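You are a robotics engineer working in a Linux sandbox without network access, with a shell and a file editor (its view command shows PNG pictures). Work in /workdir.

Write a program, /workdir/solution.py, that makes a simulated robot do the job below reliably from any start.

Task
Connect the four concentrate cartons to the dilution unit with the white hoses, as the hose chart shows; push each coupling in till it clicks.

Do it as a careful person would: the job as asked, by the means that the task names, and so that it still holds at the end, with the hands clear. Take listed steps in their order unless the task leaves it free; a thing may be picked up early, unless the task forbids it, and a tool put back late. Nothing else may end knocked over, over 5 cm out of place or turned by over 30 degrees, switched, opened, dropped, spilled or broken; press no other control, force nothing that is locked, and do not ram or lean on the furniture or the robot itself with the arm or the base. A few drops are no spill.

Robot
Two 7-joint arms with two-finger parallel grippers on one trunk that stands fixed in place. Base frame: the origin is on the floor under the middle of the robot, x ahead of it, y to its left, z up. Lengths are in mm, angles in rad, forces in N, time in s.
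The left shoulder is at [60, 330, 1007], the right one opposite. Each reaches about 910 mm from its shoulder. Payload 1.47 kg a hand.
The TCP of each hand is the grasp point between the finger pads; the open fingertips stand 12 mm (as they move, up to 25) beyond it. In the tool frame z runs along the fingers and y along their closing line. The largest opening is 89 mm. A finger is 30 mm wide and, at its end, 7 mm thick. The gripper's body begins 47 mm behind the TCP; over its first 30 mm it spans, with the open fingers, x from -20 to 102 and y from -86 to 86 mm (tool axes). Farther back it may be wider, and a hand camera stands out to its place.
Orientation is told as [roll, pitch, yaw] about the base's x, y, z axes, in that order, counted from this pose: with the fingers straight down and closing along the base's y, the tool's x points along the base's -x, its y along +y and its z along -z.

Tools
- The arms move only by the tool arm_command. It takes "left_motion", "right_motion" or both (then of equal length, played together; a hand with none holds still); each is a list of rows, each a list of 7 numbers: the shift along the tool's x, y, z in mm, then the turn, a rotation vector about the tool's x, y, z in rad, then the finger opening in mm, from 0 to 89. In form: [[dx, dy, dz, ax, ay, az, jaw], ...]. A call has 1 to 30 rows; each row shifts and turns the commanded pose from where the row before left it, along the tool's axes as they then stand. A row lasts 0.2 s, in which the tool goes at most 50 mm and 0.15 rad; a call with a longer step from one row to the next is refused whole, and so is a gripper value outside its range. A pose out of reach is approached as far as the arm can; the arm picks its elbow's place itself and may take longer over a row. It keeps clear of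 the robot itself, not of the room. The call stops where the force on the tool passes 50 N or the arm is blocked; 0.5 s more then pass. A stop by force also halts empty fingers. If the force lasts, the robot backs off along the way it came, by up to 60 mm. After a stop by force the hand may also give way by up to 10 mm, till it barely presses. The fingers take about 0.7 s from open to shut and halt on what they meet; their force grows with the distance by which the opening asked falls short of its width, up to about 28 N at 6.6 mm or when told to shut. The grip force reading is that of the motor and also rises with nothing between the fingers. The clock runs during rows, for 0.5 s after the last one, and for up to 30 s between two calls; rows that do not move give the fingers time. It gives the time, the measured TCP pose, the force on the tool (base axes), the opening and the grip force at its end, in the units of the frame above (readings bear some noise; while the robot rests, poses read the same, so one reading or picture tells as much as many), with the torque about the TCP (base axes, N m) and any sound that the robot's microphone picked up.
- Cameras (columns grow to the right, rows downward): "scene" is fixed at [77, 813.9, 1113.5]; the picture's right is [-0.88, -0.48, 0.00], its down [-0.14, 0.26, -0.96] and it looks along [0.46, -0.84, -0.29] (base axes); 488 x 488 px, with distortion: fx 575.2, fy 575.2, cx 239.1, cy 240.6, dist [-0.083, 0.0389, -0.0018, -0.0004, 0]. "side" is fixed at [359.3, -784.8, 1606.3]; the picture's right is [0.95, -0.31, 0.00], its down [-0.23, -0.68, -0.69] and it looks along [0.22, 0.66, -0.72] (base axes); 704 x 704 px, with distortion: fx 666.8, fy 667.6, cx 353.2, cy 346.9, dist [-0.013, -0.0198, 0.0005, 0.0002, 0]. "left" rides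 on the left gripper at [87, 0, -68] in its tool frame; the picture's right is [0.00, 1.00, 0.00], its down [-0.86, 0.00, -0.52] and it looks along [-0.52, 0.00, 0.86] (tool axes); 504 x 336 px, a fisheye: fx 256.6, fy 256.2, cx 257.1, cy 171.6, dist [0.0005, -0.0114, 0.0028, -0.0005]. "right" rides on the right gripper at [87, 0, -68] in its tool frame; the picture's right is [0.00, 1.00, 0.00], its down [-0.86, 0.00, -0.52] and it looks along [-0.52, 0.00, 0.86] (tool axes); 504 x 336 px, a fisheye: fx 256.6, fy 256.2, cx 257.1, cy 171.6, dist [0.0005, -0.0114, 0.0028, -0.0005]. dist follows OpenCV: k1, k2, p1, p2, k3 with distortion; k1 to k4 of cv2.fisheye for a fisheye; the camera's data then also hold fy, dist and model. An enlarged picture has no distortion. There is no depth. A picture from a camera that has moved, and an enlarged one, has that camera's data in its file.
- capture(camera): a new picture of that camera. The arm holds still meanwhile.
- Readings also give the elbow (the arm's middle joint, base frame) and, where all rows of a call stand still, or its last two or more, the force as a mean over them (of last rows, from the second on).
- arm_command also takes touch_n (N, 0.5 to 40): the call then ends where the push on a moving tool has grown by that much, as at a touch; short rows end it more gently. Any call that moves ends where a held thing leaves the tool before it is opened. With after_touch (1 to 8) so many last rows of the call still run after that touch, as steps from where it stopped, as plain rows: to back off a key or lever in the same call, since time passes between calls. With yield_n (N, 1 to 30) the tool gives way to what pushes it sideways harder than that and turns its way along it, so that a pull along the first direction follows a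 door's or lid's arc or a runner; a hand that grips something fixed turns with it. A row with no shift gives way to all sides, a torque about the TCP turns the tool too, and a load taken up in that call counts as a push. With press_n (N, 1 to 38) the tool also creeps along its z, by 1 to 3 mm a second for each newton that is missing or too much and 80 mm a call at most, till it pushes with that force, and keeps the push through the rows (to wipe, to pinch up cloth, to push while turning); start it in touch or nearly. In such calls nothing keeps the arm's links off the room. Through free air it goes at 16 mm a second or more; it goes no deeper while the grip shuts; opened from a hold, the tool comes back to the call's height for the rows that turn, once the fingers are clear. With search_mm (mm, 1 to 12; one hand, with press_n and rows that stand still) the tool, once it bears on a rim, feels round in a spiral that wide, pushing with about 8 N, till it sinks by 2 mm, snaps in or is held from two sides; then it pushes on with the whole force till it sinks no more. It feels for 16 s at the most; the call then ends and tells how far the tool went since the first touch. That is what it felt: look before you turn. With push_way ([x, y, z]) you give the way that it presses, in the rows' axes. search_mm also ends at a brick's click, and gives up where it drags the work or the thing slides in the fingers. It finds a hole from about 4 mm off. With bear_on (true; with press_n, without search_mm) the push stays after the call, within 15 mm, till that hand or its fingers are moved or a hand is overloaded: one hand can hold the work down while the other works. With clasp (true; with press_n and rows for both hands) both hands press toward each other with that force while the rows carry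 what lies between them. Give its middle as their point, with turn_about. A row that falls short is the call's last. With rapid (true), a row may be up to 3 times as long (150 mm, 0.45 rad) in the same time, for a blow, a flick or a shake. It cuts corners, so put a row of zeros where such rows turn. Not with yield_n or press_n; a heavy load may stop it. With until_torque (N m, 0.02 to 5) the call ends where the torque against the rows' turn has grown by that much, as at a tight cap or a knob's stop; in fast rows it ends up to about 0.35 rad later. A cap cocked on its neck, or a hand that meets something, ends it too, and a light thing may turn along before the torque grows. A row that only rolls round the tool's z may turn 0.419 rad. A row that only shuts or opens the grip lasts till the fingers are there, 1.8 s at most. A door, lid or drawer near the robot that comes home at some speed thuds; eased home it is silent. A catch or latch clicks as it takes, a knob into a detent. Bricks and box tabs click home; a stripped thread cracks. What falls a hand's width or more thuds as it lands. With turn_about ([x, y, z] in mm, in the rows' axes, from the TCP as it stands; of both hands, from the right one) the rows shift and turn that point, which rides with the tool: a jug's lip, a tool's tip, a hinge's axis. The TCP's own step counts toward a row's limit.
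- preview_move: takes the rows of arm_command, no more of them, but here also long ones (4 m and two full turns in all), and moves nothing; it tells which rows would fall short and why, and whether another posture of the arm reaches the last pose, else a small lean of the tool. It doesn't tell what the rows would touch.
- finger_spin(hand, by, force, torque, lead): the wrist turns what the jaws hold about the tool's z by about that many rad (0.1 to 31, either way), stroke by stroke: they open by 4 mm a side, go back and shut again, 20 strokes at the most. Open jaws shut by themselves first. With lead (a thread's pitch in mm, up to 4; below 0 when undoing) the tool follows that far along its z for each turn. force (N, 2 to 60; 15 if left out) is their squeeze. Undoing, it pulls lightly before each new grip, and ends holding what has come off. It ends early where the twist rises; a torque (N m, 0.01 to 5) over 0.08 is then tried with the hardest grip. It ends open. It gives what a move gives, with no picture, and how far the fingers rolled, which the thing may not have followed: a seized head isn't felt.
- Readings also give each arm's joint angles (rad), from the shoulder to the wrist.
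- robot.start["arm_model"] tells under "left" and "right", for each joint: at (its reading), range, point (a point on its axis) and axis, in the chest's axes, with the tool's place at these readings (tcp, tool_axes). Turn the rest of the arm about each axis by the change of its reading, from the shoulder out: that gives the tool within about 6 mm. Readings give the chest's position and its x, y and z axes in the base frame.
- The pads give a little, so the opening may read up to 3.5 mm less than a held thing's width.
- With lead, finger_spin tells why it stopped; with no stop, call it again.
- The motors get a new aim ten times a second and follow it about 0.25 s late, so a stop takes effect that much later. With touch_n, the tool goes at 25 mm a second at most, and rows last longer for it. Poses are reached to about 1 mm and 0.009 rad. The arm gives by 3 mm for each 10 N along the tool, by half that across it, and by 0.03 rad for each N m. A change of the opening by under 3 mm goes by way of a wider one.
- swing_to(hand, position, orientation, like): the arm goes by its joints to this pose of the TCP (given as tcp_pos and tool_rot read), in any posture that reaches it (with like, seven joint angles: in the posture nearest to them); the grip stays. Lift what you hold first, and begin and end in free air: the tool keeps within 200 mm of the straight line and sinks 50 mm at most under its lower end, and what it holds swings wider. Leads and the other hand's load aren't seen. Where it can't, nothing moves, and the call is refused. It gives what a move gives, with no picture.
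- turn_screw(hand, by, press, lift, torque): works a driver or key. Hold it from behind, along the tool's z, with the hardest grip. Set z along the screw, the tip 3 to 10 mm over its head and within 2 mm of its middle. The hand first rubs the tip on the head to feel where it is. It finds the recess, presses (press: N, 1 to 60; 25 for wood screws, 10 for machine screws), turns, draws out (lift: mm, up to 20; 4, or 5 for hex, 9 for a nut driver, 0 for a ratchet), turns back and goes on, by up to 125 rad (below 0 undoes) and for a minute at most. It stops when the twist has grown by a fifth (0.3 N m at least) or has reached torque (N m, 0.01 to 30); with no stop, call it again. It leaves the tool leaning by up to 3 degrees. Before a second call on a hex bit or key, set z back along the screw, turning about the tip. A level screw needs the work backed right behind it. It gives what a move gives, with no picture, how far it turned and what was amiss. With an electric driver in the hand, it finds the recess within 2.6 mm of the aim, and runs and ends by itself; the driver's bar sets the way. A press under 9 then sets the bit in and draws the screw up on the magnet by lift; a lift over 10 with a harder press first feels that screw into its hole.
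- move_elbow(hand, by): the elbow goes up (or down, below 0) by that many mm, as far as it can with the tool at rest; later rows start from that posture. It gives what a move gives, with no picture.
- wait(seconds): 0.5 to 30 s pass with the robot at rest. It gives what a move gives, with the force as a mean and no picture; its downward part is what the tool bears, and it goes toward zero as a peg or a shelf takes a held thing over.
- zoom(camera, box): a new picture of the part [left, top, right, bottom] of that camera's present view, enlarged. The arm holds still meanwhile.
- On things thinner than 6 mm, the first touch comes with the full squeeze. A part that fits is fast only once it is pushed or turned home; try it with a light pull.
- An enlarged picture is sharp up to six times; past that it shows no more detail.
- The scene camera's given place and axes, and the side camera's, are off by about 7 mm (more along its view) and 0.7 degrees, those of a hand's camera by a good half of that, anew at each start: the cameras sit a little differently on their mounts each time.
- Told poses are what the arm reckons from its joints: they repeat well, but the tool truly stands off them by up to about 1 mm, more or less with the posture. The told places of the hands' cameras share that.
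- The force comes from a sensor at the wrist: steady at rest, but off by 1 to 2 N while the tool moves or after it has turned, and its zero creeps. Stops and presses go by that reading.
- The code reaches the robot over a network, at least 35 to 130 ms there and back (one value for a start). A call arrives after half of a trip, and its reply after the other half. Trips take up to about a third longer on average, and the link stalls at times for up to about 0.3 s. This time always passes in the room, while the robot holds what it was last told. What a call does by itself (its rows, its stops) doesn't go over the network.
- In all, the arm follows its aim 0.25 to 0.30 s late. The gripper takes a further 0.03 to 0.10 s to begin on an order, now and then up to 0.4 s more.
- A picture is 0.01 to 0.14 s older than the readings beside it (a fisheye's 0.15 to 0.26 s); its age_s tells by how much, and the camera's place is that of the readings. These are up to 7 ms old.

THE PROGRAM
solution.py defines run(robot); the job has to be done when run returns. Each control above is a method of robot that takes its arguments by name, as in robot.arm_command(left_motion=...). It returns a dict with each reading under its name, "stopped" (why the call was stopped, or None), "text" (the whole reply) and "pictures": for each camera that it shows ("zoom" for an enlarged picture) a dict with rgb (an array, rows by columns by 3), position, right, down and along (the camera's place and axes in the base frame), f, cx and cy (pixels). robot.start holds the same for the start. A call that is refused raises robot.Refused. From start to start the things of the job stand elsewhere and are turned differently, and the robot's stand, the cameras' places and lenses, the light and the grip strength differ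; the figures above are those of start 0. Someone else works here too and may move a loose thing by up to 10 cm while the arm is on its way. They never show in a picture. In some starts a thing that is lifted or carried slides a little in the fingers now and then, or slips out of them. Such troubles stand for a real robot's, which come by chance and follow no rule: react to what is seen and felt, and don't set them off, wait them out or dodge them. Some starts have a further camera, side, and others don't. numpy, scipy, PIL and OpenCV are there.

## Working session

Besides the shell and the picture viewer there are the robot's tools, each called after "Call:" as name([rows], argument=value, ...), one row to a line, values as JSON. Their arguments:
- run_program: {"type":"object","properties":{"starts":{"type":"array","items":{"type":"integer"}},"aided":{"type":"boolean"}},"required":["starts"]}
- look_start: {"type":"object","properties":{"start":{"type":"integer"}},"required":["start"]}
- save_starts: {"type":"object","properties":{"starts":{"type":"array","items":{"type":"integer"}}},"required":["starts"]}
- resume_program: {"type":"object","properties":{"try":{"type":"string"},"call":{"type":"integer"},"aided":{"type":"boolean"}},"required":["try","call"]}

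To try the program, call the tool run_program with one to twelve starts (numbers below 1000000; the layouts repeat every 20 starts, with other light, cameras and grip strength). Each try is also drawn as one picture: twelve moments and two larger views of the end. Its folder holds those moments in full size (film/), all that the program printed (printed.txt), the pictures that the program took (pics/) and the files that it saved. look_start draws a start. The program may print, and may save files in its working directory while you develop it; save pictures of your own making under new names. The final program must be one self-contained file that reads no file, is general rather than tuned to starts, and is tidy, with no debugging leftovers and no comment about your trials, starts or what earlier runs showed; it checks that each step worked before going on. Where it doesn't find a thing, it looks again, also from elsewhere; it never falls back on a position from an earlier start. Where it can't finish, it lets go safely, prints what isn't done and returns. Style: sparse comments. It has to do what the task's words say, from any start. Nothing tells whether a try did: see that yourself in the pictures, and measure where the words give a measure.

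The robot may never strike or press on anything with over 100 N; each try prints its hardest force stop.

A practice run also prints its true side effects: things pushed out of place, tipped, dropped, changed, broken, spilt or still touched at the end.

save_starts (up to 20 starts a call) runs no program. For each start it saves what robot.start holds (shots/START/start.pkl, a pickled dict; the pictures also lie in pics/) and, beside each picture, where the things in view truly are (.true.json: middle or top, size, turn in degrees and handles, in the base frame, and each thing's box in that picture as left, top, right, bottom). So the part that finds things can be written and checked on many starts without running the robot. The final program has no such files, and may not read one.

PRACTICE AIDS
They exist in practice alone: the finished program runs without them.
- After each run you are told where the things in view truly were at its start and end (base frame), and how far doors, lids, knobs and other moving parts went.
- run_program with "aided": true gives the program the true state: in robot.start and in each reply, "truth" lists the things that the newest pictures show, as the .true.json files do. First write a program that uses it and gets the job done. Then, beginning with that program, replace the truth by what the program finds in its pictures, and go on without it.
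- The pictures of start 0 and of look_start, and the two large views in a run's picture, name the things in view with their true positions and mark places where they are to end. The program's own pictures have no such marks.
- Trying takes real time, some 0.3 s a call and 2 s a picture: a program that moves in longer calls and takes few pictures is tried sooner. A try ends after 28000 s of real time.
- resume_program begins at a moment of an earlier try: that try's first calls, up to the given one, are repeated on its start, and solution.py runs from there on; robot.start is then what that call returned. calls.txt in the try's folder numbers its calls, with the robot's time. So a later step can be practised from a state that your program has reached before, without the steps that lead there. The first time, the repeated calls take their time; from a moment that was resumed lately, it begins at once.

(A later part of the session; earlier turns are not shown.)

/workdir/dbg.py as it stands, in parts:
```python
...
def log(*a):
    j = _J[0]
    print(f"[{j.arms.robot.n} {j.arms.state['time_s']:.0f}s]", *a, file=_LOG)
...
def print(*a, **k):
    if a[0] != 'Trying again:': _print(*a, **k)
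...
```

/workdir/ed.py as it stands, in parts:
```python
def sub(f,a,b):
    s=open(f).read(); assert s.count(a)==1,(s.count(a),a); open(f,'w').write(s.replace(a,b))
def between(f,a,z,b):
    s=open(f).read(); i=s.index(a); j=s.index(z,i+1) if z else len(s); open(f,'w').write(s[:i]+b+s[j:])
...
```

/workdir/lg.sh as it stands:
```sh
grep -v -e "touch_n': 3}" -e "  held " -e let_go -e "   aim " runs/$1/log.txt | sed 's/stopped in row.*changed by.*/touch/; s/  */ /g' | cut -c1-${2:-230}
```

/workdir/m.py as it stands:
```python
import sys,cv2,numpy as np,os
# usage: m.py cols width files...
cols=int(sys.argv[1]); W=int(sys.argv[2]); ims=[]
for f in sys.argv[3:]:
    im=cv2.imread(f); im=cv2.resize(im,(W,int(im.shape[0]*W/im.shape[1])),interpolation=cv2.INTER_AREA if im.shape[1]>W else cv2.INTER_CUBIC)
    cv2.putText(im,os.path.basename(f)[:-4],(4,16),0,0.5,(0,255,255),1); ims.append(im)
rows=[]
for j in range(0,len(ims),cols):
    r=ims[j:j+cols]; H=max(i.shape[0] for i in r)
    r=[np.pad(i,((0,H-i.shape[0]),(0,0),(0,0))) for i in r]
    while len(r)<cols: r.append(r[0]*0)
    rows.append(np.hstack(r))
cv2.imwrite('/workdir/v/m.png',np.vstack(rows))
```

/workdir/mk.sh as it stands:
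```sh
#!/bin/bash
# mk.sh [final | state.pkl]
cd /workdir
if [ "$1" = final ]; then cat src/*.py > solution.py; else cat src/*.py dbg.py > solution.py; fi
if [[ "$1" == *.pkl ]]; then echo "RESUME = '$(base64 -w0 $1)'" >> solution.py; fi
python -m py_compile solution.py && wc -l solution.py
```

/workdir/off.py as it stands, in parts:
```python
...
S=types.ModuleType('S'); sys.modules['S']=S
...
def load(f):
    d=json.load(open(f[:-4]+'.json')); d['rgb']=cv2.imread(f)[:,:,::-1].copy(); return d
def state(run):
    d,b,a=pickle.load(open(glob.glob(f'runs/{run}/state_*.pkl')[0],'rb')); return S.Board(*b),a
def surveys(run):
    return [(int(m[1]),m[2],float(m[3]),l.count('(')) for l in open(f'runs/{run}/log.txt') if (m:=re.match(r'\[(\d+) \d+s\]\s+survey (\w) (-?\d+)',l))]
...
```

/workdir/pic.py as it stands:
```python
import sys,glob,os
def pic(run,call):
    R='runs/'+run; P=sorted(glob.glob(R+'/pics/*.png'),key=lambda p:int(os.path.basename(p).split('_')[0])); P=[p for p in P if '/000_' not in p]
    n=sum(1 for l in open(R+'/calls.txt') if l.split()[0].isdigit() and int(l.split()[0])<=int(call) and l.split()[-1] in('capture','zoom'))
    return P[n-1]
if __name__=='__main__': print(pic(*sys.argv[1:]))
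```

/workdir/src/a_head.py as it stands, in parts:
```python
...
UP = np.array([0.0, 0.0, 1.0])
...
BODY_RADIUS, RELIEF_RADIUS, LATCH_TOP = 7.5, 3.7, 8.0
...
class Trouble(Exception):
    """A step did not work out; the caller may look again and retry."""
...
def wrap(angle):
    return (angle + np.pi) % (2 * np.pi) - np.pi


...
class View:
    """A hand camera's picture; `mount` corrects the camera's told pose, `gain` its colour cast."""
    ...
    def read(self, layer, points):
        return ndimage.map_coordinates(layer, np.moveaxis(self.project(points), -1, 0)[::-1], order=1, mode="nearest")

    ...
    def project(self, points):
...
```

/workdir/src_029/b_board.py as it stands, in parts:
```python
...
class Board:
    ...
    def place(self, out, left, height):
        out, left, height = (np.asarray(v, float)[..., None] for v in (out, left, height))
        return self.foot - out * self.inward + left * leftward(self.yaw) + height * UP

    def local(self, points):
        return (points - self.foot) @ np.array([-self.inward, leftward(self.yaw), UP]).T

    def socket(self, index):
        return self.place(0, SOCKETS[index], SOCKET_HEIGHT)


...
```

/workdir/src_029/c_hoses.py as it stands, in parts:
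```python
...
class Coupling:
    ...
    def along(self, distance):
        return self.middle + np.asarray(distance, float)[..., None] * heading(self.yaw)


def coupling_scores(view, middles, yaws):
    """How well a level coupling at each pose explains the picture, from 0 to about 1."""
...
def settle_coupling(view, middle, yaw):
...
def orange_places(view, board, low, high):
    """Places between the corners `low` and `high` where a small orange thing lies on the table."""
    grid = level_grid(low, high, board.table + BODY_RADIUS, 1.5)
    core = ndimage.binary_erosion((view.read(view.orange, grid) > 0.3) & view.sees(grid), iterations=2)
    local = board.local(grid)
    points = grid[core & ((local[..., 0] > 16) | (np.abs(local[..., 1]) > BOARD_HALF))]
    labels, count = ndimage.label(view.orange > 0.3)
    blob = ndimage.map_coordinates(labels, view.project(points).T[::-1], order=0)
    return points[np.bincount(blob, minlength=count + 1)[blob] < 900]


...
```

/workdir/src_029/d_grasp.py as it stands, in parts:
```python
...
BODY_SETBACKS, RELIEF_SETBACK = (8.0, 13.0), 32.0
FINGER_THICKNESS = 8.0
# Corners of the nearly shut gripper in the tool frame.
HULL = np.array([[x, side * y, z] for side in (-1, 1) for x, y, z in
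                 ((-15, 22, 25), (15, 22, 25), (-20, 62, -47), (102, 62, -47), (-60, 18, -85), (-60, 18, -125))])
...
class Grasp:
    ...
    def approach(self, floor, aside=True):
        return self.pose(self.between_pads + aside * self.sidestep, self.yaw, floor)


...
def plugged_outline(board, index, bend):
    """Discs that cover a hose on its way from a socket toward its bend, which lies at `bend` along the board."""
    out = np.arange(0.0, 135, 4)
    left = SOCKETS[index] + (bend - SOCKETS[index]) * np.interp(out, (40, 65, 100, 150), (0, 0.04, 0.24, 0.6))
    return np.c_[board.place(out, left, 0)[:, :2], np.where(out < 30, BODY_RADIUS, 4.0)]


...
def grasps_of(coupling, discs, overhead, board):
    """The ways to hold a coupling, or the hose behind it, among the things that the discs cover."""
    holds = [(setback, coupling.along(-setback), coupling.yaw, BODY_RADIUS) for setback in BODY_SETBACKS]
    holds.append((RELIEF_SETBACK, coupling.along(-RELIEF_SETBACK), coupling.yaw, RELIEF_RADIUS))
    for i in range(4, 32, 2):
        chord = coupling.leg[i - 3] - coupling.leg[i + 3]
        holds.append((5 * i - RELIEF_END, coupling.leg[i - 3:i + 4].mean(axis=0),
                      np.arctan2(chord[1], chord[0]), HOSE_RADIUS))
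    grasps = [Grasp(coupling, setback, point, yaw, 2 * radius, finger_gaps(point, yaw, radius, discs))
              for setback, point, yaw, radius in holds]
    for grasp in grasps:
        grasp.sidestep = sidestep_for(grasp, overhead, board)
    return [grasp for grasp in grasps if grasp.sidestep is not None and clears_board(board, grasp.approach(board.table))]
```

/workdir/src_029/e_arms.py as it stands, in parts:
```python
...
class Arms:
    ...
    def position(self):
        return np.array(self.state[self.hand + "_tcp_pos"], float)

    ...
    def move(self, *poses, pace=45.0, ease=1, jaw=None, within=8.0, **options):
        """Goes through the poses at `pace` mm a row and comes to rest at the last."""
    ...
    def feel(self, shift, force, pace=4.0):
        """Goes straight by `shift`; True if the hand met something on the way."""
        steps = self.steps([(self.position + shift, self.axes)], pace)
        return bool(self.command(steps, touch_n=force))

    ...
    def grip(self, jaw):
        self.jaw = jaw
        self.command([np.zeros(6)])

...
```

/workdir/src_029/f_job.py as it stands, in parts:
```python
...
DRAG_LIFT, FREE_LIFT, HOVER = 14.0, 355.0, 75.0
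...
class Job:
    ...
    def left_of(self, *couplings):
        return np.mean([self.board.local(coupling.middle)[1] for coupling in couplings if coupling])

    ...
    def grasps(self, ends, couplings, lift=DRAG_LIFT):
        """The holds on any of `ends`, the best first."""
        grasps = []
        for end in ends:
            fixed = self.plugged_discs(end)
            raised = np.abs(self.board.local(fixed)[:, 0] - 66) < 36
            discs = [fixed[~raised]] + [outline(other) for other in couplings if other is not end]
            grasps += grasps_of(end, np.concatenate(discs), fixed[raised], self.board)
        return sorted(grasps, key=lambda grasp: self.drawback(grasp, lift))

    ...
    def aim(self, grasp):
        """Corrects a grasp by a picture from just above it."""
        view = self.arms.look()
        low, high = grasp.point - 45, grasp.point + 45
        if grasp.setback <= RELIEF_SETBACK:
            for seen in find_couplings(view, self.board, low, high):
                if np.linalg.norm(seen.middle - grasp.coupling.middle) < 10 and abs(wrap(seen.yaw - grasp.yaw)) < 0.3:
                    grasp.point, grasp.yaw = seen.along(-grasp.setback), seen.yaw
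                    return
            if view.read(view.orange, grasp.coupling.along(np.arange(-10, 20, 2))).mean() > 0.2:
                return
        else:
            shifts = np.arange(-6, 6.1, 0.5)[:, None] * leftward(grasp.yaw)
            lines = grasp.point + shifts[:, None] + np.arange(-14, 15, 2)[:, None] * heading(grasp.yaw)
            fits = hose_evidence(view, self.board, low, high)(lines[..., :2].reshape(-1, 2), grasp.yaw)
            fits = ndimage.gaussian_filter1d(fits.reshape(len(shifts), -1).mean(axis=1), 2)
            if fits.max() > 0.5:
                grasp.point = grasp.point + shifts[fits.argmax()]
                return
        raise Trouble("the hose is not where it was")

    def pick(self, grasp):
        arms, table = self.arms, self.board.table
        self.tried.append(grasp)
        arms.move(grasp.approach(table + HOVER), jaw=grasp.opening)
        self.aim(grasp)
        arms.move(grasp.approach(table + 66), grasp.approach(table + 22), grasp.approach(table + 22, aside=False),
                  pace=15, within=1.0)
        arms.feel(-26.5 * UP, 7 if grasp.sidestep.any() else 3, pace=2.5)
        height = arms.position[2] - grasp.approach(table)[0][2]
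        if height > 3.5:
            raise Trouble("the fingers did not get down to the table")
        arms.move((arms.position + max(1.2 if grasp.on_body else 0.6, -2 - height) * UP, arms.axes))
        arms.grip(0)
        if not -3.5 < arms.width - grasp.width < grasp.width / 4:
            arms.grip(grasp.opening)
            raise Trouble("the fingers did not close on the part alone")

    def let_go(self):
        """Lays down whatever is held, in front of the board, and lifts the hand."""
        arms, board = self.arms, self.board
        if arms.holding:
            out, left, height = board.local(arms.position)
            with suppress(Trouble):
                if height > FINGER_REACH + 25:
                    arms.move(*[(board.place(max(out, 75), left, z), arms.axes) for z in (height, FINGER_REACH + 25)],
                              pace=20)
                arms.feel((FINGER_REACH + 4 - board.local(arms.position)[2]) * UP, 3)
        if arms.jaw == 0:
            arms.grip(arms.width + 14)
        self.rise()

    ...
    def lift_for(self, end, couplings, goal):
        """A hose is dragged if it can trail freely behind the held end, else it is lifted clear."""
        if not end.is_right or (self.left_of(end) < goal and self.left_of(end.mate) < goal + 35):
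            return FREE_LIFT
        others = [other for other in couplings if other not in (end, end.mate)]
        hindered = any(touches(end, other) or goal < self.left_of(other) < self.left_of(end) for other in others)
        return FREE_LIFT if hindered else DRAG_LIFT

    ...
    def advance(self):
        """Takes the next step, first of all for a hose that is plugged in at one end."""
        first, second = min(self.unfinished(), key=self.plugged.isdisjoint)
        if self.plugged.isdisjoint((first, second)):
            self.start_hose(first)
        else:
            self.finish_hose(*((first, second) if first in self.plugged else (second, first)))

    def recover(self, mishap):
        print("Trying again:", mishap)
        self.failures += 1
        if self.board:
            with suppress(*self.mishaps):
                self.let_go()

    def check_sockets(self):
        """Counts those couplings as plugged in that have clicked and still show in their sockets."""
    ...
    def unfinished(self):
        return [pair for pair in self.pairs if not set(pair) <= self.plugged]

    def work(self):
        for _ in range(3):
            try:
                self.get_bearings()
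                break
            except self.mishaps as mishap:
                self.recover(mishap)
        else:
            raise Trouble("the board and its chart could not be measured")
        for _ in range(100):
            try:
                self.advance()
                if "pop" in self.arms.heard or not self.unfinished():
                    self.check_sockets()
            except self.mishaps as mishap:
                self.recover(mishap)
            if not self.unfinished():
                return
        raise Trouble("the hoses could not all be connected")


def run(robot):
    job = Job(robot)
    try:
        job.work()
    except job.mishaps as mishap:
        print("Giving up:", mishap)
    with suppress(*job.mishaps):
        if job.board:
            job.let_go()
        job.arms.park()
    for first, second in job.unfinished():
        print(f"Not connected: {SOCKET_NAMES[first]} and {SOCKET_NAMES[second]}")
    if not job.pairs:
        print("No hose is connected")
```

```bash
cd /workdir && cat > t2.py <<'E'
import glob,re,numpy as np
SO=np.array([262,166,78,26,-26,-78,-166,-262.])
R=[]
for f in sorted(glob.glob('runs/0[12]*/log.txt')):
    if int(f[5:8])<15: continue
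    P=[];pk=None
    L=open(f).read().split('\n')
    for i,l in enumerate(L):
        if 'STEP' in l: P=eval(l[l.rindex('['):])
        if m:=re.search(r'pick \w \((-?\d+),(-?\d+),(-?\d+)°.*\) ([\d.]+) ',l): pk=(np.radians(int(m[3])),float(m[4]))
        elif pk and (m:=re.search(r"touch_n': [37]} \[(.*?)\] F \[(.*?)\] w ([\d.]+)",l)):
            o,s,h=map(float,m[1].split()); F=eval(m[2]); w=float(m[3]); yaw,sb=pk; pk=None
            if sb>33 or not P: continue
            lean=.2*(sb<20)
            fw=np.array([-np.cos(yaw),np.sin(yaw)]); lf=np.array([np.sin(yaw),np.cos(yaw)])
            c=np.array([o,s])-28*lean*fw
            # nearest lateral distance of the stiff part within the finger's width
            res=[]
            for E in (37,45,52):
                pts=np.array([(x,SO[k]) for k in P for x in np.arange(0,E+.1,1)])-c
                al,ac=pts@fw,pts@lf
                res.append(np.abs(ac)[np.abs(al)<15+4].min(initial=199)-w/2)
            if res[2]<45: R.append((res[0],res[1],res[2],f[5:-8],l.split()[0],o,s,round(np.degrees(yaw)),sb,round(h-(27.4 if lean else 25),1),round(float(np.hypot(*F[:2])),1)))
for r in sorted(R,key=lambda r:(r[1],r[2])): print('%4.0f %4.0f %4.0f'%r[:3],*r[3:])
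E
python t2.py
```

```text
  88   -3   -6 029_start66 [393 58.5 162.0 -30 8.0 16.6 10.1
 186    5    2 027_start44 [19 60.5 153.3 -26 8.0 9.9 5.3
 189    8    6 027_start44 [33 69.1 155.1 -20 32.0 7.9 2.0
 185    9    9 029_start66 [157 53.0 -102.8 7 8.0 2.6 3.6
  14   10    6 026_start44 [72 59.5 181.4 32 13.0 13.3 2.7
  16   11    7 029_start64 [309 59.6 146.9 -37 13.0 6.1 3.8
  17   11    6 027_start44 [201 63.4 181.1 43 13.0 7.4 2.9
  17   12    7 029_start64 [322 56.2 141.8 -43 13.0 7.6 2.7
  18   13    9 026_start44 [105 67.0 178.0 37 32.0 10.6 2.2
  18   13    9 029_start66 [407 64.1 146.5 -35 8.0 0.3 0.4
  21   16   12 029_start64 [335 69.5 152.6 -41 32.0 1.6 2.5
  31   25   19 026_start44 [120 73.4 192.9 51 8.0 1.6 0.6
 185   29   28 017_start21 [101 62.6 -119.2 -6 8.0 0.0 0.2
  29   29   28 029_start42 [139 53.0 -120.3 -5 8.0 0.2 0.5
 185   34   34 017_start22 [381 60.8 215.2 -6 8.0 0.1 0.2
  37   35   34 029_start32 [191 53.6 29.4 -10 8.0 0.1 0.1
  38   37   23 017_start21 [272 54.9 116.6 -12 8.0 -0.1 0.1
 185   37   37 017_start33 [108 63.5 -127.7 -7 8.0 -0.1 0.4
  39   38   36 029_start30 [190 53.4 27.0 -10 8.0 0.0 0.1
  39   38   36 024_start27 [191 52.8 26.7 -11 8.0 -0.1 0.3
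  40   38   37 029_start23 [204 52.8 26.2 -12 8.0 0.3 0.2
 185   38   37 029_start23 [288 64.3 116.7 -11 8.0 0.0 0.3
 185   39   37 015_start7 [135 60.0 -128.8 -9 8.0 -0.1 0.0
  40   39   38 024_start44 [185 54.0 26.2 -10 8.0 -0.1 0.3
 127   39   38 017_start22 [245 57.1 -25.8 4 8.0 -0.2 0.4
 185   39   38 024_start19 [101 63.8 -129.5 -6 8.0 0.1 0.4
 185   39   39 029_start30 [365 61.8 210.3 -8 8.0 -0.1 0.2
  41   40   19 029_start66 [320 53.4 112.9 -12 8.0 0.1 0.3
 185   40   39 017_start29 [471 64.1 209.7 -8 8.0 0.1 0.2
 185   40   39 015_start10 [78 64.1 -129.4 -13 8.0 0.2 0.2
 185   40   39 015_start5 [261 63.5 26.0 -8 8.0 0.3 0.1
  42   41   18 024_start41 [279 53.4 112.3 -12 8.0 0.3 0.1
  44   41   38 017_start33 [241 55.2 134.2 25 13.0 0.0 0.2
  47   41   40 029_start64 [374 68.6 117.3 -45 32.0 0.0 0.2
 185   41   40 024_start14 [359 63.5 209.3 -9 8.0 -0.1 0.2
 185   42   41 016_start3 [188 65.1 208.9 -8 8.0 0.2 0.2
 185   42   41 017_start29 [140 63.7 24.4 -7 8.0 0.2 0.1
 185   42   41 015_start17 [595 62.4 208.3 -7 8.0 0.0 0.2
  44   42   40 024_start41 [119 56.8 -132.3 -15 13.0 0.0 0.2
 185   42   19 017_start33 [306 62.5 111.7 -5 8.0 0.2 0.3
  45   42   40 016_start3 [128 57.5 111.7 -20 13.0 -0.2 0.2
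 185   42   41 015_start7 [198 63.5 24.3 -10 8.0 0.2 0.3
 186   43   42 017_start22 [220 64.6 111.9 -10 8.0 0.0 0.3
  46   43   41 017_start24 [188 57.8 21.8 -17 13.0 0.0 0.2
  45   43   42 029_start30 [294 57.9 109.9 -15 13.0 0.0 0.5
  46   43   41 029_start30 [100 64.4 -132.2 -18 8.0 0.1 0.1
 185   43   43 029_start42 [597 63.8 134.0 6 8.0 0.4 0.6
 185   44   43 015_start18 [200 63.4 110.8 -8 8.0 -0.4 0.3
 185   44   42 015_start10 [308 62.4 206.8 -10 8.0 -0.1 0.2
 185   44   43 024_start27 [379 63.6 205.9 -10 8.0 0.0 0.2
  47   44   42 029_start32 [287 57.6 108.6 -17 13.0 0.1 0.3
  47   45   44 029_start25 [360 63.0 108.9 -13 8.0 0.0 0.2
 185   46   45 029_start35 [188 64.0 20.6 -11 8.0 0.0 0.1
  49   47   45 029_start25 [271 53.7 17.8 -15 8.0 -0.1 0.3
  50   47   44 015_start17 [540 61.7 108.3 -21 8.0 0.1 0.2
  52   48   45 017_start31 [328 61.5 105.8 -30 13.0 0.5 0.1
 143   55   14 029_start32 [411 62.9 233.0 5 8.0 0.1 0.3
  81   81  -12 029_start64 [415 59.7 83.3 -47 13.0 -0.3 0.8
 185  185   28 015_start17 [344 65.5 -119.0 -4 8.0 0.1 0.0
 185  185   28 015_start3 [82 62.6 -120.8 1 8.0 0.0 0.6
 185  185   29 017_start29 [81 63.6 -121.0 -2 8.0 0.0 0.1
 185  185   31 017_start26 [170 62.6 32.7 -1 8.0 0.0 0.3
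 185  185   33 017_start26 [82 63.2 -124.9 -3 8.0 -0.1 0.1
 185  185   34 024_start41 [190 64.1 30.6 -2 8.0 0.3 0.2
 185  185   29 024_start16 [368 65.1 219.5 -2 8.0 -0.4 0.4
 185  185   32 015_start18 [142 64.9 31.9 -2 8.0 0.1 0.1
 185  185   34 015_start18 [82 63.2 -125.2 -5 8.0 -0.4 0.3
 185  185   34 017_start24 [115 62.3 -125.5 -4 8.0 -0.4 0.2
 185  185   35 029_start35 [341 63.8 213.5 -2 8.0 -0.1 0.1
 185  185   37 029_start64 [100 65.2 -128.4 -5 8.0 -0.2 0.1
 185  185   30 017_start31 [82 64.8 -121.7 0 8.0 0.3 0.4
 185  185   31 017_start22 [85 62.6 -122.6 -3 8.0 -0.9 0.4
 185  185   32 015_start12 [122 64.5 -123.3 -2 8.0 0.4 0.3
 185  185   32 015_start12 [366 64.2 216.2 0 8.0 0.2 0.4
 185  185   34 017_start31 [387 62.8 214.4 -4 8.0 0.4 0.3
 185  185   34 029_start23 [119 63.6 -126.2 -1 8.0 0.7 0.1
 185  185   35 029_start36 [193 63.0 30.0 -4 8.0 0.0 0.4
 185  185   35 017_start33 [366 62.6 213.7 -4 8.0 -0.1 0.2
 185  185   38 029_start66 [229 63.6 26.4 -3 8.0 0.3 0.1
 185  185   34 017_start29 [197 63.8 118.9 -5 8.0 0.1 0.2
 185  185   34 029_start25 [426 63.1 214.3 -3 8.0 0.0 0.1
 185  185   35 017_start28 [166 65.0 29.2 -1 8.0 -0.2 0.1
 185  185   36 029_start23 [353 64.0 212.6 -5 8.0 0.2 0.1
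 185  185   31 024_start19 [174 62.8 33.3 -1 8.0 0.1 0.5
 185  185   32 024_start44 [99 65.0 -123.5 -1 8.0 0.1 0.1
 185  185   32 015_start7 [395 65.8 216.1 -2 8.0 -0.1 0.1
 185  185   32 024_start19 [262 64.4 120.1 -3 8.0 0.1 0.3
 185  185   32 015_start5 [345 64.6 123.9 2 8.0 0.4 0.2
 185  185   34 029_start36 [122 65.0 -125.1 -3 8.0 -0.3 0.2
 185  185   33 024_start19 [327 64.4 215.9 -3 8.0 0.1 0.3
 185  185   36 017_start26 [249 63.5 117.0 -5 8.0 0.2 0.5
 185  185   21 017_start31 [297 62.2 131.7 -3 8.0 0.5 0.9
 185  185   28 029_start35 [274 63.8 125.7 -6 8.0 0.0 0.7
 185  185   28 029_start64 [221 65.1 36.8 -4 8.0 -0.3 0.3
 185  185   32 024_start14 [104 64.5 -123.4 -1 8.0 0.2 0.3
 185  185   33 017_start28 [357 62.4 214.9 -1 8.0 -0.1 0.1
 185  185   35 029_start64 [488 63.4 213.5 -4 8.0 -0.1 0.1
 185  185   36 024_start20 [344 63.7 212.6 -4 8.0 0.1 0.2
 185  185   43 015_start12 [211 64.9 22.5 -6 8.0 -0.1 0.1
 185  185   27 024_start16 [180 63.5 37.9 -1 8.0 -0.2 0.4
 185  185   33 015_start18 [258 64.7 215.5 0 8.0 -0.3 0.3
 185  185   37 029_start42 [663 64.6 212.4 -4 8.0 0.2 0.2
 185  185   41 024_start41 [353 65.7 208.8 -7 8.0 0.2 0.4
 187  187   17 017_start33 [229 57.6 107.7 -6 13.0 4.9 0.8
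```

```bash
cd /workdir && ./lg.sh 029_start64 200 | awk -F'[][ ]' '$2>=270 && $2<=430' | grep -v -e STEP -e shut; R=029_start64; python m.py 4 400 $(for c in 276 302 316 329 349 367 387 407; do python pic.py $R $c; done)
```

```text
[281 446s] survey r 208 (84,120,-0° 0.78 R) (160,229,37° 0.74 L) (110,480,14° 0.80 R) (120,515,10° 0.82 L)
[282 446s] plug 1
[282 446s] pick r (160,229,37° 0.74 L) 8.0 [6.5 6.5] ss0 
[292 462s] ring 0.3
[292 462s] pitch 0.06
[293 465s] touching [ 36.7 166.3 76.3]
[294 465s] cmd r {'touch_n': 5} [ 36.3 166.8 76.6] F [-0.6, -0.2, 0.1] w 14.8 touch
[295 466s] cmd r {'press_n': 26, 'search_mm': 7} [ 18. 166. 80.6] F [-1.4, -0.4, -0.3] w 14.8 snap stopped in row 6 (right hand): it sank and bears again, or is held fro
[302 481s] survey r 146 (46,137,-37° 0.81 ?)
[303 481s] plug 4
[303 481s] pick r (46,137,-37° 0.81 ?) 13.0 [6.5 5.5] ss12 
[309 488s] cmd r {'touch_n': 7} [ 59.6 146.9 33.5] F [-1.7, -3.4, 2.3] w 26.0 touch
[309 491s] !! pick Trouble('the fingers did not get down to the table')
[316 497s] survey r 146 (45,134,-43° 0.83 ?)
[317 497s] plug 4
[317 497s] pick r (45,134,-43° 0.83 ?) 13.0 [6.5 6.2] ss10 
[322 504s] cmd r {'touch_n': 7} [ 56.2 141.8 35. ] F [-0.4, -2.7, 3.2] w 27.6 touch
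[322 506s] !! pick Trouble('the fingers did not get down to the table')
[329 512s] survey r 146 (45,133,-41° 0.82 ?)
[329 512s] shift [(126, 14.0)]
[330 512s] pick r (45,133,-41° 0.82 ?) 32.0 [6.5 6.5] ss20 
[335 519s] cmd r {'touch_n': 7} [ 69.5 152.6 26.6] F [-1.4, -2.1, 3.6] w 20.0 touch
[338 524s] cmd r {'touch_n': 5} [109. 125.8 38.1] F [0.2, 0.4, -0.2] w 9.2 None
[339 531s] cmd r {'touch_n': 5} [ 98.6 125.8 37.4] F [0.5, 0.0, 0.2] w 9.2 None
[349 542s] survey r 146 (45,119,-43° 0.83 ?)
[349 542s] shift [(126, 14.0)]
[350 542s] pick r (45,119,-43° 0.83 ?) 55.5 [6.5 6.5] ss18 
[355 548s] cmd r {'touch_n': 7} [ 87.5 153.4 25. ] F [-0.1, -0.9, 1.3] w 18.0 touch
[358 553s] cmd r {'touch_n': 5} [140.6 126.5 39.3] F [0.1, 0.4, -0.5] w 4.8 None
[359 560s] cmd r {'touch_n': 5} [121. 126.6 39.6] F [0.0, -0.2, -0.2] w 4.8 None
[368 570s] survey r 146 (44,96,-45° 0.85 ?)
[368 570s] shift [(118, 14.0)]
[369 570s] pick r (44,96,-45° 0.85 ?) 32.0 [6.5 6.5] ss0 
[377 582s] cmd r {'touch_n': 5} [ 96.9 118.4 39.5] F [-0.2, 0.1, 0.0] w 9.2 None
[378 588s] cmd r {'touch_n': 5} [ 97.2 118.4 39.4] F [0.3, 0.1, -0.2] w 9.2 None
[387 598s] survey r 146 (45,87,-43° 0.87 ?)
[387 598s] shift [(120, 14.0)]
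[388 598s] pick r (45,87,-43° 0.87 ?) 55.5 [6.5 6.5] ss0 
[396 610s] cmd r {'touch_n': 5} [124.3 119.8 39.1] F [0.2, 0.2, -0.3] w 4.8 None
[397 616s] cmd r {'touch_n': 5} [121.2 120.3 38.9] F [0.4, -0.2, -0.3] w 4.8 None
[407 627s] survey r 146 (47,72,-47° 0.87 ?)
[408 627s] plug 4
[408 627s] pick r (47,72,-47° 0.87 ?) 13.0 [6.5 6.5] ss24 
[415 635s] cmd r {'touch_n': 7} [59.7 83.3 27.1] F [-0.7, 0.4, 0.7] w 28.0 touch
[420 645s] ring 0.6
[420 645s] pitch 0.01
[421 647s] touching [ 42.9 -25.4 75.8]
[422 647s] cmd r {'touch_n': 5} [ 36.6 -26. 76.2] F [2.7, 0.1, -1.3] w 14.8 touch
[423 650s] cmd r {'press_n': 26} [ 27.1 -26.2 74.8] F [-24.6, -3.9, 9.1] w 14.8 snap None
```

View /workdir/v/m.png

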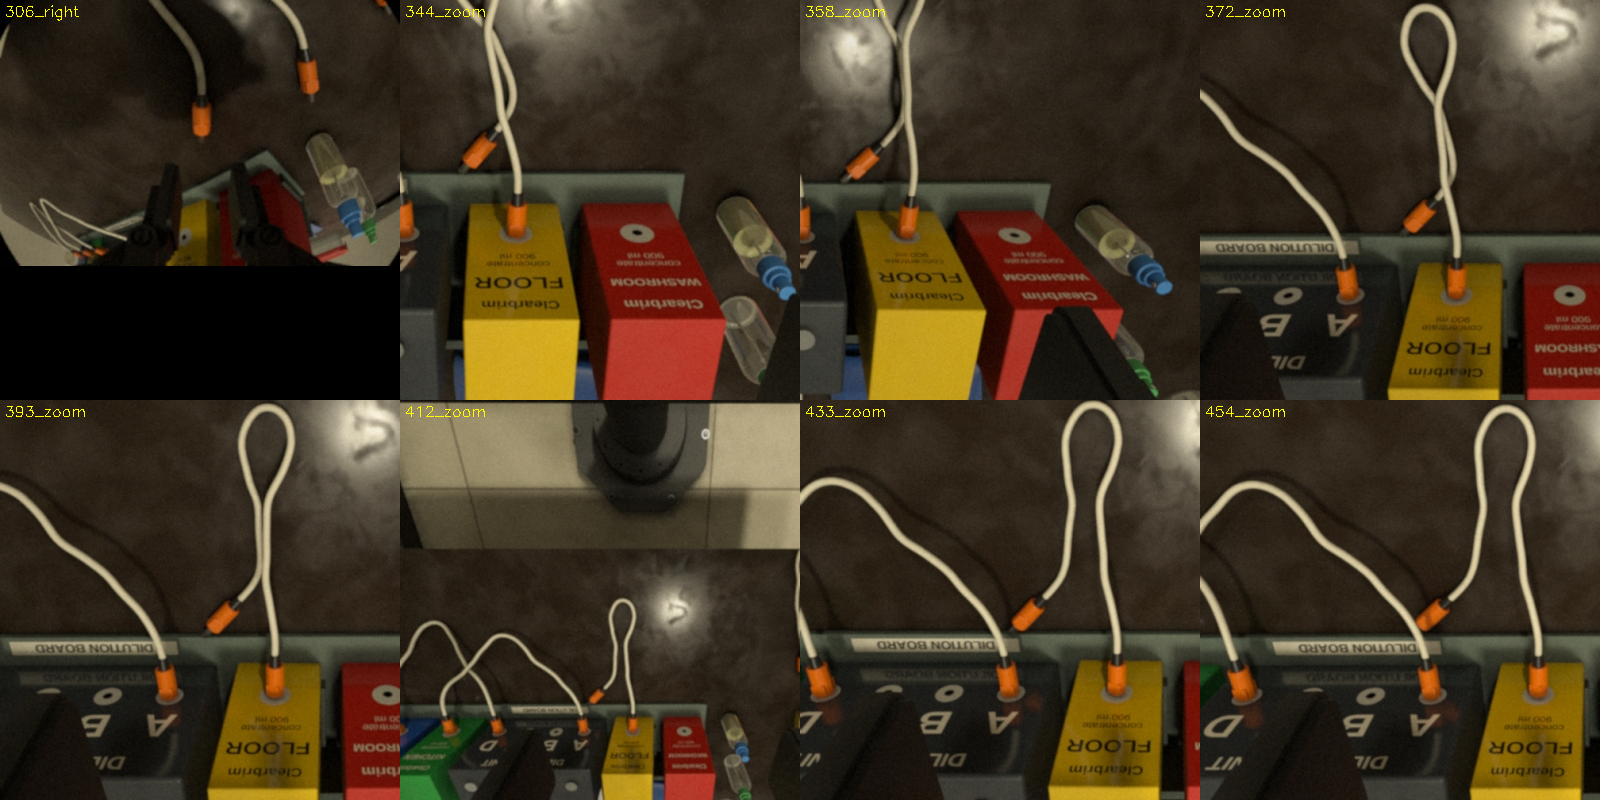

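```bash
cd /workdir && cat > t3.py <<'E'
import glob,re,numpy as np,collections
D=collections.defaultdict(list)
for f in sorted(glob.glob('runs/0[12]*/log.txt')):
    if int(f[5:8])<15: continue
    pk=None
    for l in open(f):
        if m:=re.search(r'pick (\w) .*\) ([\d.]+) ',l): pk=(m[1],float(m[2])<20)
        elif pk and (m:=re.search(r"touch_n': [37]} \[(.*?)\]",l)): h=float(m[1].split()[2])
        elif pk and (m:=re.search(r"held [\d.]+ \[(.*?)\]",l)): D[pk].append((h,float(m[1].split()[2]))); pk=None
for k,v in D.items(): print(k,len(v)); print(np.percentile(v,[0,2,10,50,90,98,100],axis=0).T.round(1))
E
python t3.py
```

```text
('r', False) 177
[[23.  24.8 25.  25.2 25.5 25.6 28.5]
 [23.5 24.9 25.1 26.  26.4 26.7 28.7]]
('r', True) 344
[[25.2 26.9 27.1 27.5 27.8 28.1 31. ]
 [26.3 27.8 28.1 28.4 28.9 29.3 31.8]]
('l', True) 26
[[26.6 26.6 26.8 27.4 28.4 28.7 29. ]
 [27.7 27.7 27.8 28.6 29.3 29.7 30.1]]
('l', False) 38
[[24.1 24.2 24.5 24.9 25.6 26.2 26.3]
 [24.1 24.3 24.6 25.3 26.3 26.8 27.2]]
```

```bash
cd /workdir && cat > t4.py <<'E'
from off import *
run='029_start66'; board,a=state(run); T=[]
for call,h,left,n in [s for s in surveys(run) if 424<s[0]<520]:
    v=S.View(load(pic(run,call)),a['mount']['right'],a['gain']['right'])
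    P=board.place(*np.meshgrid(np.arange(0,35,1.5),np.arange(35,70,1.5)),7.5).reshape(-1,3)
    best=max((S.coupling_scores(v,P,np.full(len(P),y)).max(),y,S.coupling_scores(v,P,np.full(len(P),y)).argmax()) for y in np.arange(48)*np.pi/24)
    c=S.settle_coupling(v,P[best[2]],best[1]); print(call,left,board.local(c.middle).round(),round(np.degrees(c.yaw-board.yaw)),round(c.score,2), v.focal[0])
    p=v.project(board.place(16,52,7.5)); T.append(cv2.resize(cv2.getRectSubPix(v.picture['rgb'],(80,80),tuple(map(float,p)))[:,:,::-1],(200,200)))
cv2.imwrite('v/m.png',np.vstack([np.hstack(T[:8]),np.hstack(T[8:16])]))
E
python t4.py
```

```text
428 -46.0 [ 4. 51.  8.] -1 0.56 331.3
433 206.0 [ 8. 43.  8.] -12 0.54 519.8
438 -46.0 [ 3. 49.  7.] 6 0.59 529.9
443 206.0 [12. 41.  8.] 46 0.41 418.1
447 -46.0 [ 8. 65.  8.] 69 0.26 225.1
452 206.0 [ 3. 50.  7.] 0 0.59 385.3
456 -46.0 [ 3. 54.  7.] -13 0.53 190.5
460 206.0 [ 5. 37.  8.] -14 0.45 191.2
472 -46.0 [ 6. 54.  8.] -8 0.67 815.1
477 206.0 [ 6. 48.  8.] 11 0.63 777.8
482 -46.0 [ 3. 49.  7.] 7 0.59 533.3
487 206.0 [12. 40.  8.] 46 0.42 417.0
491 -46.0 [ 9. 64.  7.] 69 0.25 225.7
496 206.0 [ 2. 33.  8.] -11 0.0 452.2
501 -46.0 [ 3. 54.  8.] -15 0.6 405.7
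505 206.0 [ 5. 38.  7.] -13 0.45 192.1
517 -46.0 [ 8. 55.  7.] -13 0.68 713.7
```

View /workdir/v/m.png

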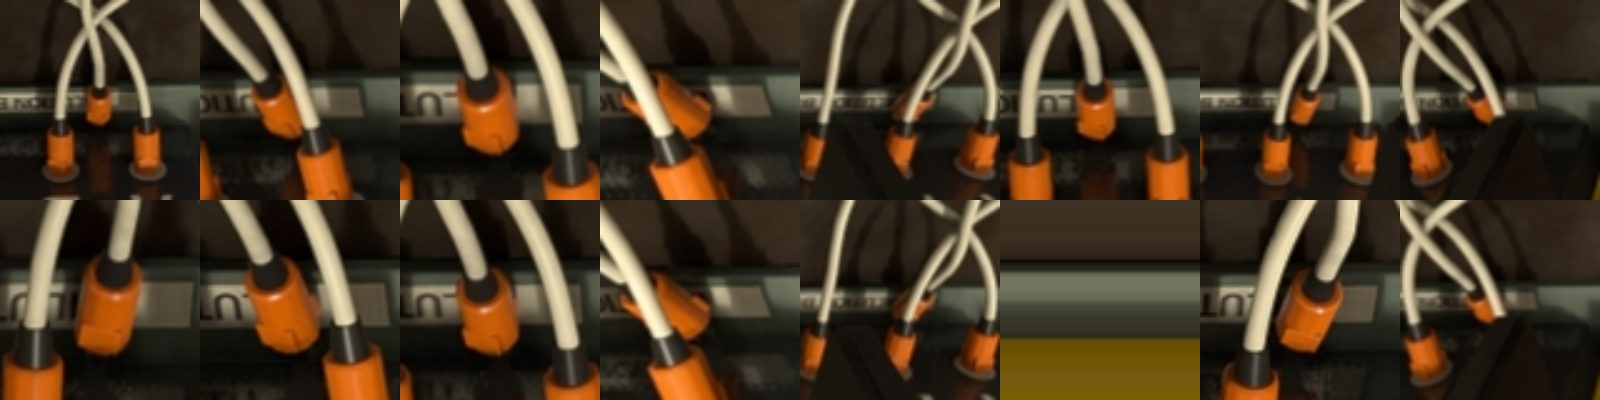

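```bash
cd /workdir && cat ed.py && python - <<'E'
from ed import *
sub(C,'(local[..., 0] > 16)','(local[..., 0] > 4)')
sub(D,'''FINGER_THICKNESS = 8.0
''','''FINGER_THICKNESS = 8.0
STIFF_OUT = 46.0  # A plugged hose does not give way this near to its socket.
''')
sub(D,'np.where(out < 30, BODY_RADIUS, 4.0)','np.where(out < STIFF_OUT, 8.5, 4.0)')
sub(D,'''    holds = [(setback, coupling.along(-setback), coupling.yaw, BODY_RADIUS) for setback in BODY_SETBACKS]
''','''    # The closing fingers can turn a coupling a little, so the hand may face the board more squarely.
    yaws = coupling.yaw, coupling.yaw + np.clip(wrap(board.yaw - coupling.yaw), -0.35, 0.35)
    holds = [(setback, coupling.along(-setback), yaw, BODY_RADIUS) for yaw in yaws for setback in BODY_SETBACKS]
''')
sub(F,'''            raised = np.abs(self.board.local(fixed)[:, 0] - 66) < 36
''','''            out = self.board.local(fixed)[:, 0]
            raised = (STIFF_OUT < out) & (out < 102)
''')
sub(F,'''                if np.linalg.norm(seen.middle - grasp.coupling.middle) < 10 and abs(wrap(seen.yaw - grasp.yaw)) < 0.3:
                    grasp.point, grasp.yaw = seen.along(-grasp.setback), seen.yaw
''','''                turn = wrap(seen.yaw - grasp.coupling.yaw)
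                if np.linalg.norm(seen.middle - grasp.coupling.middle) < 10 and abs(turn) < 0.3:
                    grasp.point, grasp.yaw = seen.along(-grasp.setback), grasp.yaw + turn
''')
between(F,'        arms.move(grasp.approach(table + 66)','    def let_go','''        arms.move(grasp.approach(table + 66), grasp.approach(table + 22), pace=15, within=1.0)
        try:
            self.close_on(grasp)
        except Trouble:
            arms.grip(grasp.opening)
            arms.move(grasp.approach(table + 22), pace=10)
            raise

    def close_on(self, grasp):
        arms, table, force = self.arms, self.board.table, 3
        if grasp.sidestep.any():
            force = 6
            arms.move(grasp.approach(table + 22, aside=False), pace=4, within=1.0, touch_n=force)
        if not arms.feel(-19 * UP, force, pace=3):
            arms.feel(-6 * UP, force, pace=1)
        height = arms.position[2] - grasp.approach(table)[0][2]
        if height > 3.5:
            raise Trouble("the fingers did not get down to the table")
        arms.move((arms.position + max(1.2 if grasp.on_body else 0.6, -2 - height) * UP, arms.axes))
        arms.grip(0)
        if not -3.5 < arms.width - grasp.width < grasp.width / 4:
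            raise Trouble("the fingers did not close on the part alone")

''')
sub(F,'''        if not end.is_right or (self.left_of(end) < goal and self.left_of(end.mate) < goal + 35):
            return FREE_LIFT
''','''        left = self.left_of(end)
        if not end.is_right or self.left_of(end.mate) < (goal + 35 if left < goal else left):
            return FREE_LIFT
''')
sub(F,'goal < self.left_of(other) < self.left_of(end)','goal < self.left_of(other) < left')
between(F,'        for _ in range(100):','def run(robot)','''        failed_in_a_row = 0
        for _ in range(100):
            try:
                self.advance()
                failed_in_a_row = 0
            except self.mishaps as mishap:
                failed_in_a_row += 1
                self.recover(mishap)
            if "pop" in self.arms.heard or not self.unfinished():
                with suppress(*self.mishaps):
                    self.check_sockets()
            if not self.unfinished() or failed_in_a_row > 15:
                return


''')
E
sed -n '/def pick/,/def let_go/p' src/f_job.py; tail -42 src/f_job.py; ls runs/029_start66/state_3* runs/029_start64/state_29*
```

```text
def sub(f,a,b):
    s=open(f).read(); assert s.count(a)==1,(s.count(a),a); open(f,'w').write(s.replace(a,b))
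def between(f,a,z,b):
    s=open(f).read(); i=s.index(a); j=s.index(z,i+1) if z else len(s); open(f,'w').write(s[:i]+b+s[j:])
A,B,C,D,E,F=['/workdir/src/'+n+'.py' for n in ('a_head','b_board','c_hoses','d_grasp','e_arms','f_job')]
    def pick(self, grasp):
        arms, table = self.arms, self.board.table
        self.tried.append(grasp)
        arms.move(grasp.approach(table + HOVER), jaw=grasp.opening)
        self.aim(grasp)
        arms.move(grasp.approach(table + 66), grasp.approach(table + 22), pace=15, within=1.0)
        try:
            self.close_on(grasp)
        except Trouble:
            arms.grip(grasp.opening)
            arms.move(grasp.approach(table + 22), pace=10)
            raise

    def close_on(self, grasp):
        arms, table, force = self.arms, self.board.table, 3
        if grasp.sidestep.any():
            force = 6
            arms.move(grasp.approach(table + 22, aside=False), pace=4, within=1.0, touch_n=force)
        if not arms.feel(-19 * UP, force, pace=3):
            arms.feel(-6 * UP, force, pace=1)
        height = arms.position[2] - grasp.approach(table)[0][2]
        if height > 3.5:
            raise Trouble("the fingers did not get down to the table")
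        arms.move((arms.position + max(1.2 if grasp.on_body else 0.6, -2 - height) * UP, arms.axes))
        arms.grip(0)
        if not -3.5 < arms.width - grasp.width < grasp.width / 4:
            raise Trouble("the fingers did not close on the part alone")

    def let_go(self):

    def unfinished(self):
        return [pair for pair in self.pairs if not set(pair) <= self.plugged]

    def work(self):
        for _ in range(3):
            try:
                self.get_bearings()
                break
            except self.mishaps as mishap:
                self.recover(mishap)
        else:
            raise Trouble("the board and its chart could not be measured")
        failed_in_a_row = 0
        for _ in range(100):
            try:
                self.advance()
                failed_in_a_row = 0
            except self.mishaps as mishap:
                failed_in_a_row += 1
                self.recover(mishap)
            if "pop" in self.arms.heard or not self.unfinished():
                with suppress(*self.mishaps):
                    self.check_sockets()
            if not self.unfinished() or failed_in_a_row > 15:
                return


def run(robot):
    job = Job(robot)
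    try:
        job.work()
    except job.mishaps as mishap:
        print("Giving up:", mishap)
    with suppress(*job.mishaps):
        if job.board:
            job.let_go()
        job.arms.park()
    for first, second in job.unfinished():
        print(f"Not connected: {SOCKET_NAMES[first]} and {SOCKET_NAMES[second]}")
    if not job.pairs:
        print("No hose is connected")
runs/029_start64/state_297.pkl
runs/029_start66/state_3043.pkl
runs/029_start66/state_3089.pkl
runs/029_start66/state_309.pkl
runs/029_start66/state_3133.pkl
runs/029_start66/state_3177.pkl
runs/029_start66/state_3222.pkl
runs/029_start66/state_3266.pkl
runs/029_start66/state_330.pkl
runs/029_start66/state_3310.pkl
runs/029_start66/state_3356.pkl
runs/029_start66/state_3400.pkl
runs/029_start66/state_3444.pkl
runs/029_start66/state_3489.pkl
runs/029_start66/state_350.pkl
runs/029_start66/state_3533.pkl
runs/029_start66/state_3578.pkl
runs/029_start66/state_3623.pkl
runs/029_start66/state_3666.pkl
runs/029_start66/state_3711.pkl
runs/029_start66/state_374.pkl
runs/029_start66/state_3756.pkl
runs/029_start66/state_3800.pkl
runs/029_start66/state_3843.pkl
runs/029_start66/state_3888.pkl
runs/029_start66/state_3933.pkl
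runs/029_start66/state_395.pkl
runs/029_start66/state_3977.pkl
```

```bash
cd /workdir && sed -i "s/touch_n': 3}\"/touch_n': 3}\"/" lg.sh && ./mk.sh runs/029_start66/state_374.pkl
```

```text
1344 solution.py
```

Call:
resume_program(try="029_start66", call=374)

```text
start 66: the program ran to its end; ended at 718 s after 76 calls; force stops 0; side effects: none; picture: runs/030_start66/film.png
truly, at the start (base frame, mm): white suction hose middle [367.0, 267.0, 737.0]; orange hose coupling middle [451.0, 348.0, 739.0], turned 139.0 degrees; orange hose coupling middle [475.0, 316.0, 738.0], turned 110.0 degrees; white suction hose middle [408.0, 210.0, 734.0]; orange hose coupling middle [526.0, 217.0, 737.0], turned -96.0 degrees; orange hose coupling middle [530.0, 195.0, 737.0], turned -90.0 degrees; white suction hose middle [360.0, 103.0, 736.0]; orange hose coupling middle [463.0, 164.0, 738.0], turned -66.0 degrees; orange hose coupling middle [476.0, 139.0, 738.0], turned -67.0 degrees; white suction hose middle [428.0, 74.0, 735.0]; orange hose coupling middle [549.0, 86.0, 738.0], turned -94.0 degrees; orange hose coupling middle [546.0, 42.0, 738.0], turned -96.0 degrees; blue spray button middle [620.0, 100.0, 837.0], slid to -0.0 (shut 0.0, open 5.0); blue spray head middle [620.0, 100.0, 805.0], turned 0.0 degrees; blue-topped spray bottle middle [620.0, 100.0, 776.0], turned 0.0 degrees; sponge middle [640.0, 270.0, 746.0]
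truly, at the end (base frame, mm): white suction hose middle [490.0, -130.0, 775.0]; orange hose coupling middle [589.0, -251.0, 785.0], turned 88.0 degrees; orange hose coupling middle [596.0, -16.0, 786.0], turned 89.0 degrees; white suction hose middle [482.0, -206.0, 768.0]; orange hose coupling middle [588.0, -303.0, 786.0], turned 88.0 degrees; orange hose coupling middle [593.0, -112.0, 785.0], turned 91.0 degrees; white suction hose middle [486.0, -320.0, 769.0]; orange hose coupling middle [590.0, -201.0, 786.0], turned -89.0 degrees; orange hose coupling middle [584.0, -442.0, 786.0], turned -94.0 degrees; white suction hose middle [476.0, -445.0, 764.0]; orange hose coupling middle [582.0, -539.0, 786.0], turned 87.0 degrees; orange hose coupling middle [586.0, -356.0, 785.0], turned 90.0 degrees; green concentrate carton middle [642.0, -445.0, 813.0], turned -92.0 degrees; blue concentrate carton middle [640.0, -541.0, 813.0], turned -92.0 degrees; white spray button middle [612.0, -705.0, 839.0], slid to -0.0 (shut 0.0, open 5.0)
truly, parts that move: blue spray button slides from 0 (shut) to 5 (open) mm: -0 at the start, -0 to -0 on the way, -0 at the end; white spray button slides from 0 (shut) to 5 (open) mm: -0 at the start, -0 to -0 on the way, -0 at the end; dip tube of the blue head turns from -32 (shut) to 32 (open) degrees: -0.1 at the start, -0.1 to -0.1 on the way, -0.1 at the end
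plugged 8
```

```bash
cd /workdir && sed 's/stopped in row.*changed by.*/touch/; s/  */ /g' runs/030_start66/log.txt | cut -c1-130; ./mk.sh runs/029_start64/state_297.pkl; echo "STOP_AFTER=(1,4)" >> solution.py
```

```text
[1 611s] STEP (0, 3) [0, 1, 2, 4, 5, 6, 7]
[7 616s] survey r 242 (47,159,-34° 0.61 ?)
[7 616s] shift [(214, 14.0)]
[8 616s] pick r (47,159,-34° 0.61 ?) 45.5 [6.5 6.5] ss0 
[11 621s] aim [-0.5 -0.9 0. ] 0.0
[13 622s] cmd r {'touch_n': 3} [ 85.9 182.8 28.4] F [-0.2, 0.0, 0.3] w 18.4 None
[14 624s] cmd r {'touch_n': 3} [ 85.8 183. 25.3] F [0.1, 0.1, 0.4] w 18.4 touch
[16 628s] shut 4.8
[16 628s] held 4.8 [ 85.9 183. 26.2]
[17 628s] cmd r {'touch_n': 5} [130.3 210.2 39.2] F [0.6, -0.3, -0.1] w 4.8 None
[18 635s] cmd r {'touch_n': 5} [111.5 213.2 38.7] F [0.0, 0.0, -0.4] w 4.8 None
[18 638s] let_go [111.5 213.2 38.7] 4.8
[19 638s] cmd r {'touch_n': 3} [111.2 213.3 29.1] F [0.6, -0.4, -0.2] w 4.8 None
[22 643s] STEP (0, 3) [0, 1, 2, 4, 5, 6, 7]
[28 648s] survey r 242 (46,171,-29° 0.77 ?)
[28 648s] shift [(214, 14.0)]
[29 648s] pick r (46,171,-29° 0.77 ?) 65.5 [6.5 6.5] ss0 
[32 652s] aim [-1.1 -1.7 0. ] 0.0
[34 654s] cmd r {'touch_n': 3} [103.1 202.6 28.2] F [-0.1, 0.0, -0.2] w 18.8 None
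[35 656s] cmd r {'touch_n': 3} [103.1 202.1 25.4] F [0.0, 0.2, 0.3] w 18.8 touch
[37 660s] shut 4.8
[37 660s] held 4.8 [103.2 202.2 26.2]
[38 660s] cmd r {'touch_n': 5} [136.7 214.1 38.6] F [0.6, -0.2, -0.5] w 4.8 None
[39 666s] cmd r {'touch_n': 5} [131.8 214.6 38.6] F [0.3, -0.2, 0.1] w 4.8 None
[39 668s] let_go [131.8 214.6 38.6] 4.8
[40 668s] cmd r {'touch_n': 3} [130.6 214.6 29.6] F [0.3, -0.1, -0.3] w 4.8 None
[43 673s] STEP (0, 3) [0, 1, 2, 4, 5, 6, 7]
[49 678s] survey r 242 (54,166,-34° 0.67 ?)
[50 678s] plug 3
[50 678s] pick r (54,166,-34° 0.67 ?) 13.0 [6.5 6.5] ss22 
[53 683s] aim [-0.5 -0.9 0. ] -1.7
[55 684s] cmd r {'touch_n': 6} [ 68.8 175.6 50.1] F [1.0, 1.3, 0.2] w 27.2 None
[56 686s] cmd r {'touch_n': 6} [ 68.8 174.4 49.1] F [0.6, 1.8, -0.1] w 27.2 None
[57 688s] cmd r {'touch_n': 6} [ 68.4 174.6 30.2] F [-0.8, 0.5, 1.3] w 27.6 None
[58 690s] cmd r {'touch_n': 6} [ 68.4 174.2 27.7] F [-0.5, 0.9, 0.1] w 27.6 touch
[60 694s] shut 14.8
[60 694s] held 14.8 [ 69. 174.3 28.9]
[63 698s] ring 0.9
[63 698s] pitch 0.07
[64 701s] touching [41.4 26.9 77.6]
[65 701s] cmd r {'touch_n': 5} [34.5 26.2 78.1] F [3.4, -0.5, -2.3] w 14.8 touch
[66 703s] cmd r {'press_n': 26} [24.4 26.2 75.7] F [-20.3, -3.2, 6.4] w 14.8 snap None
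[74 714s] check [0, 1, 2, 3, 4, 5, 6, 7]
[74 714s] let_go [ 129.6 -129.9 260.5] 88.7
[76 718s] END [0, 1, 2, 3, 4, 5, 6, 7]
1344 solution.py
```

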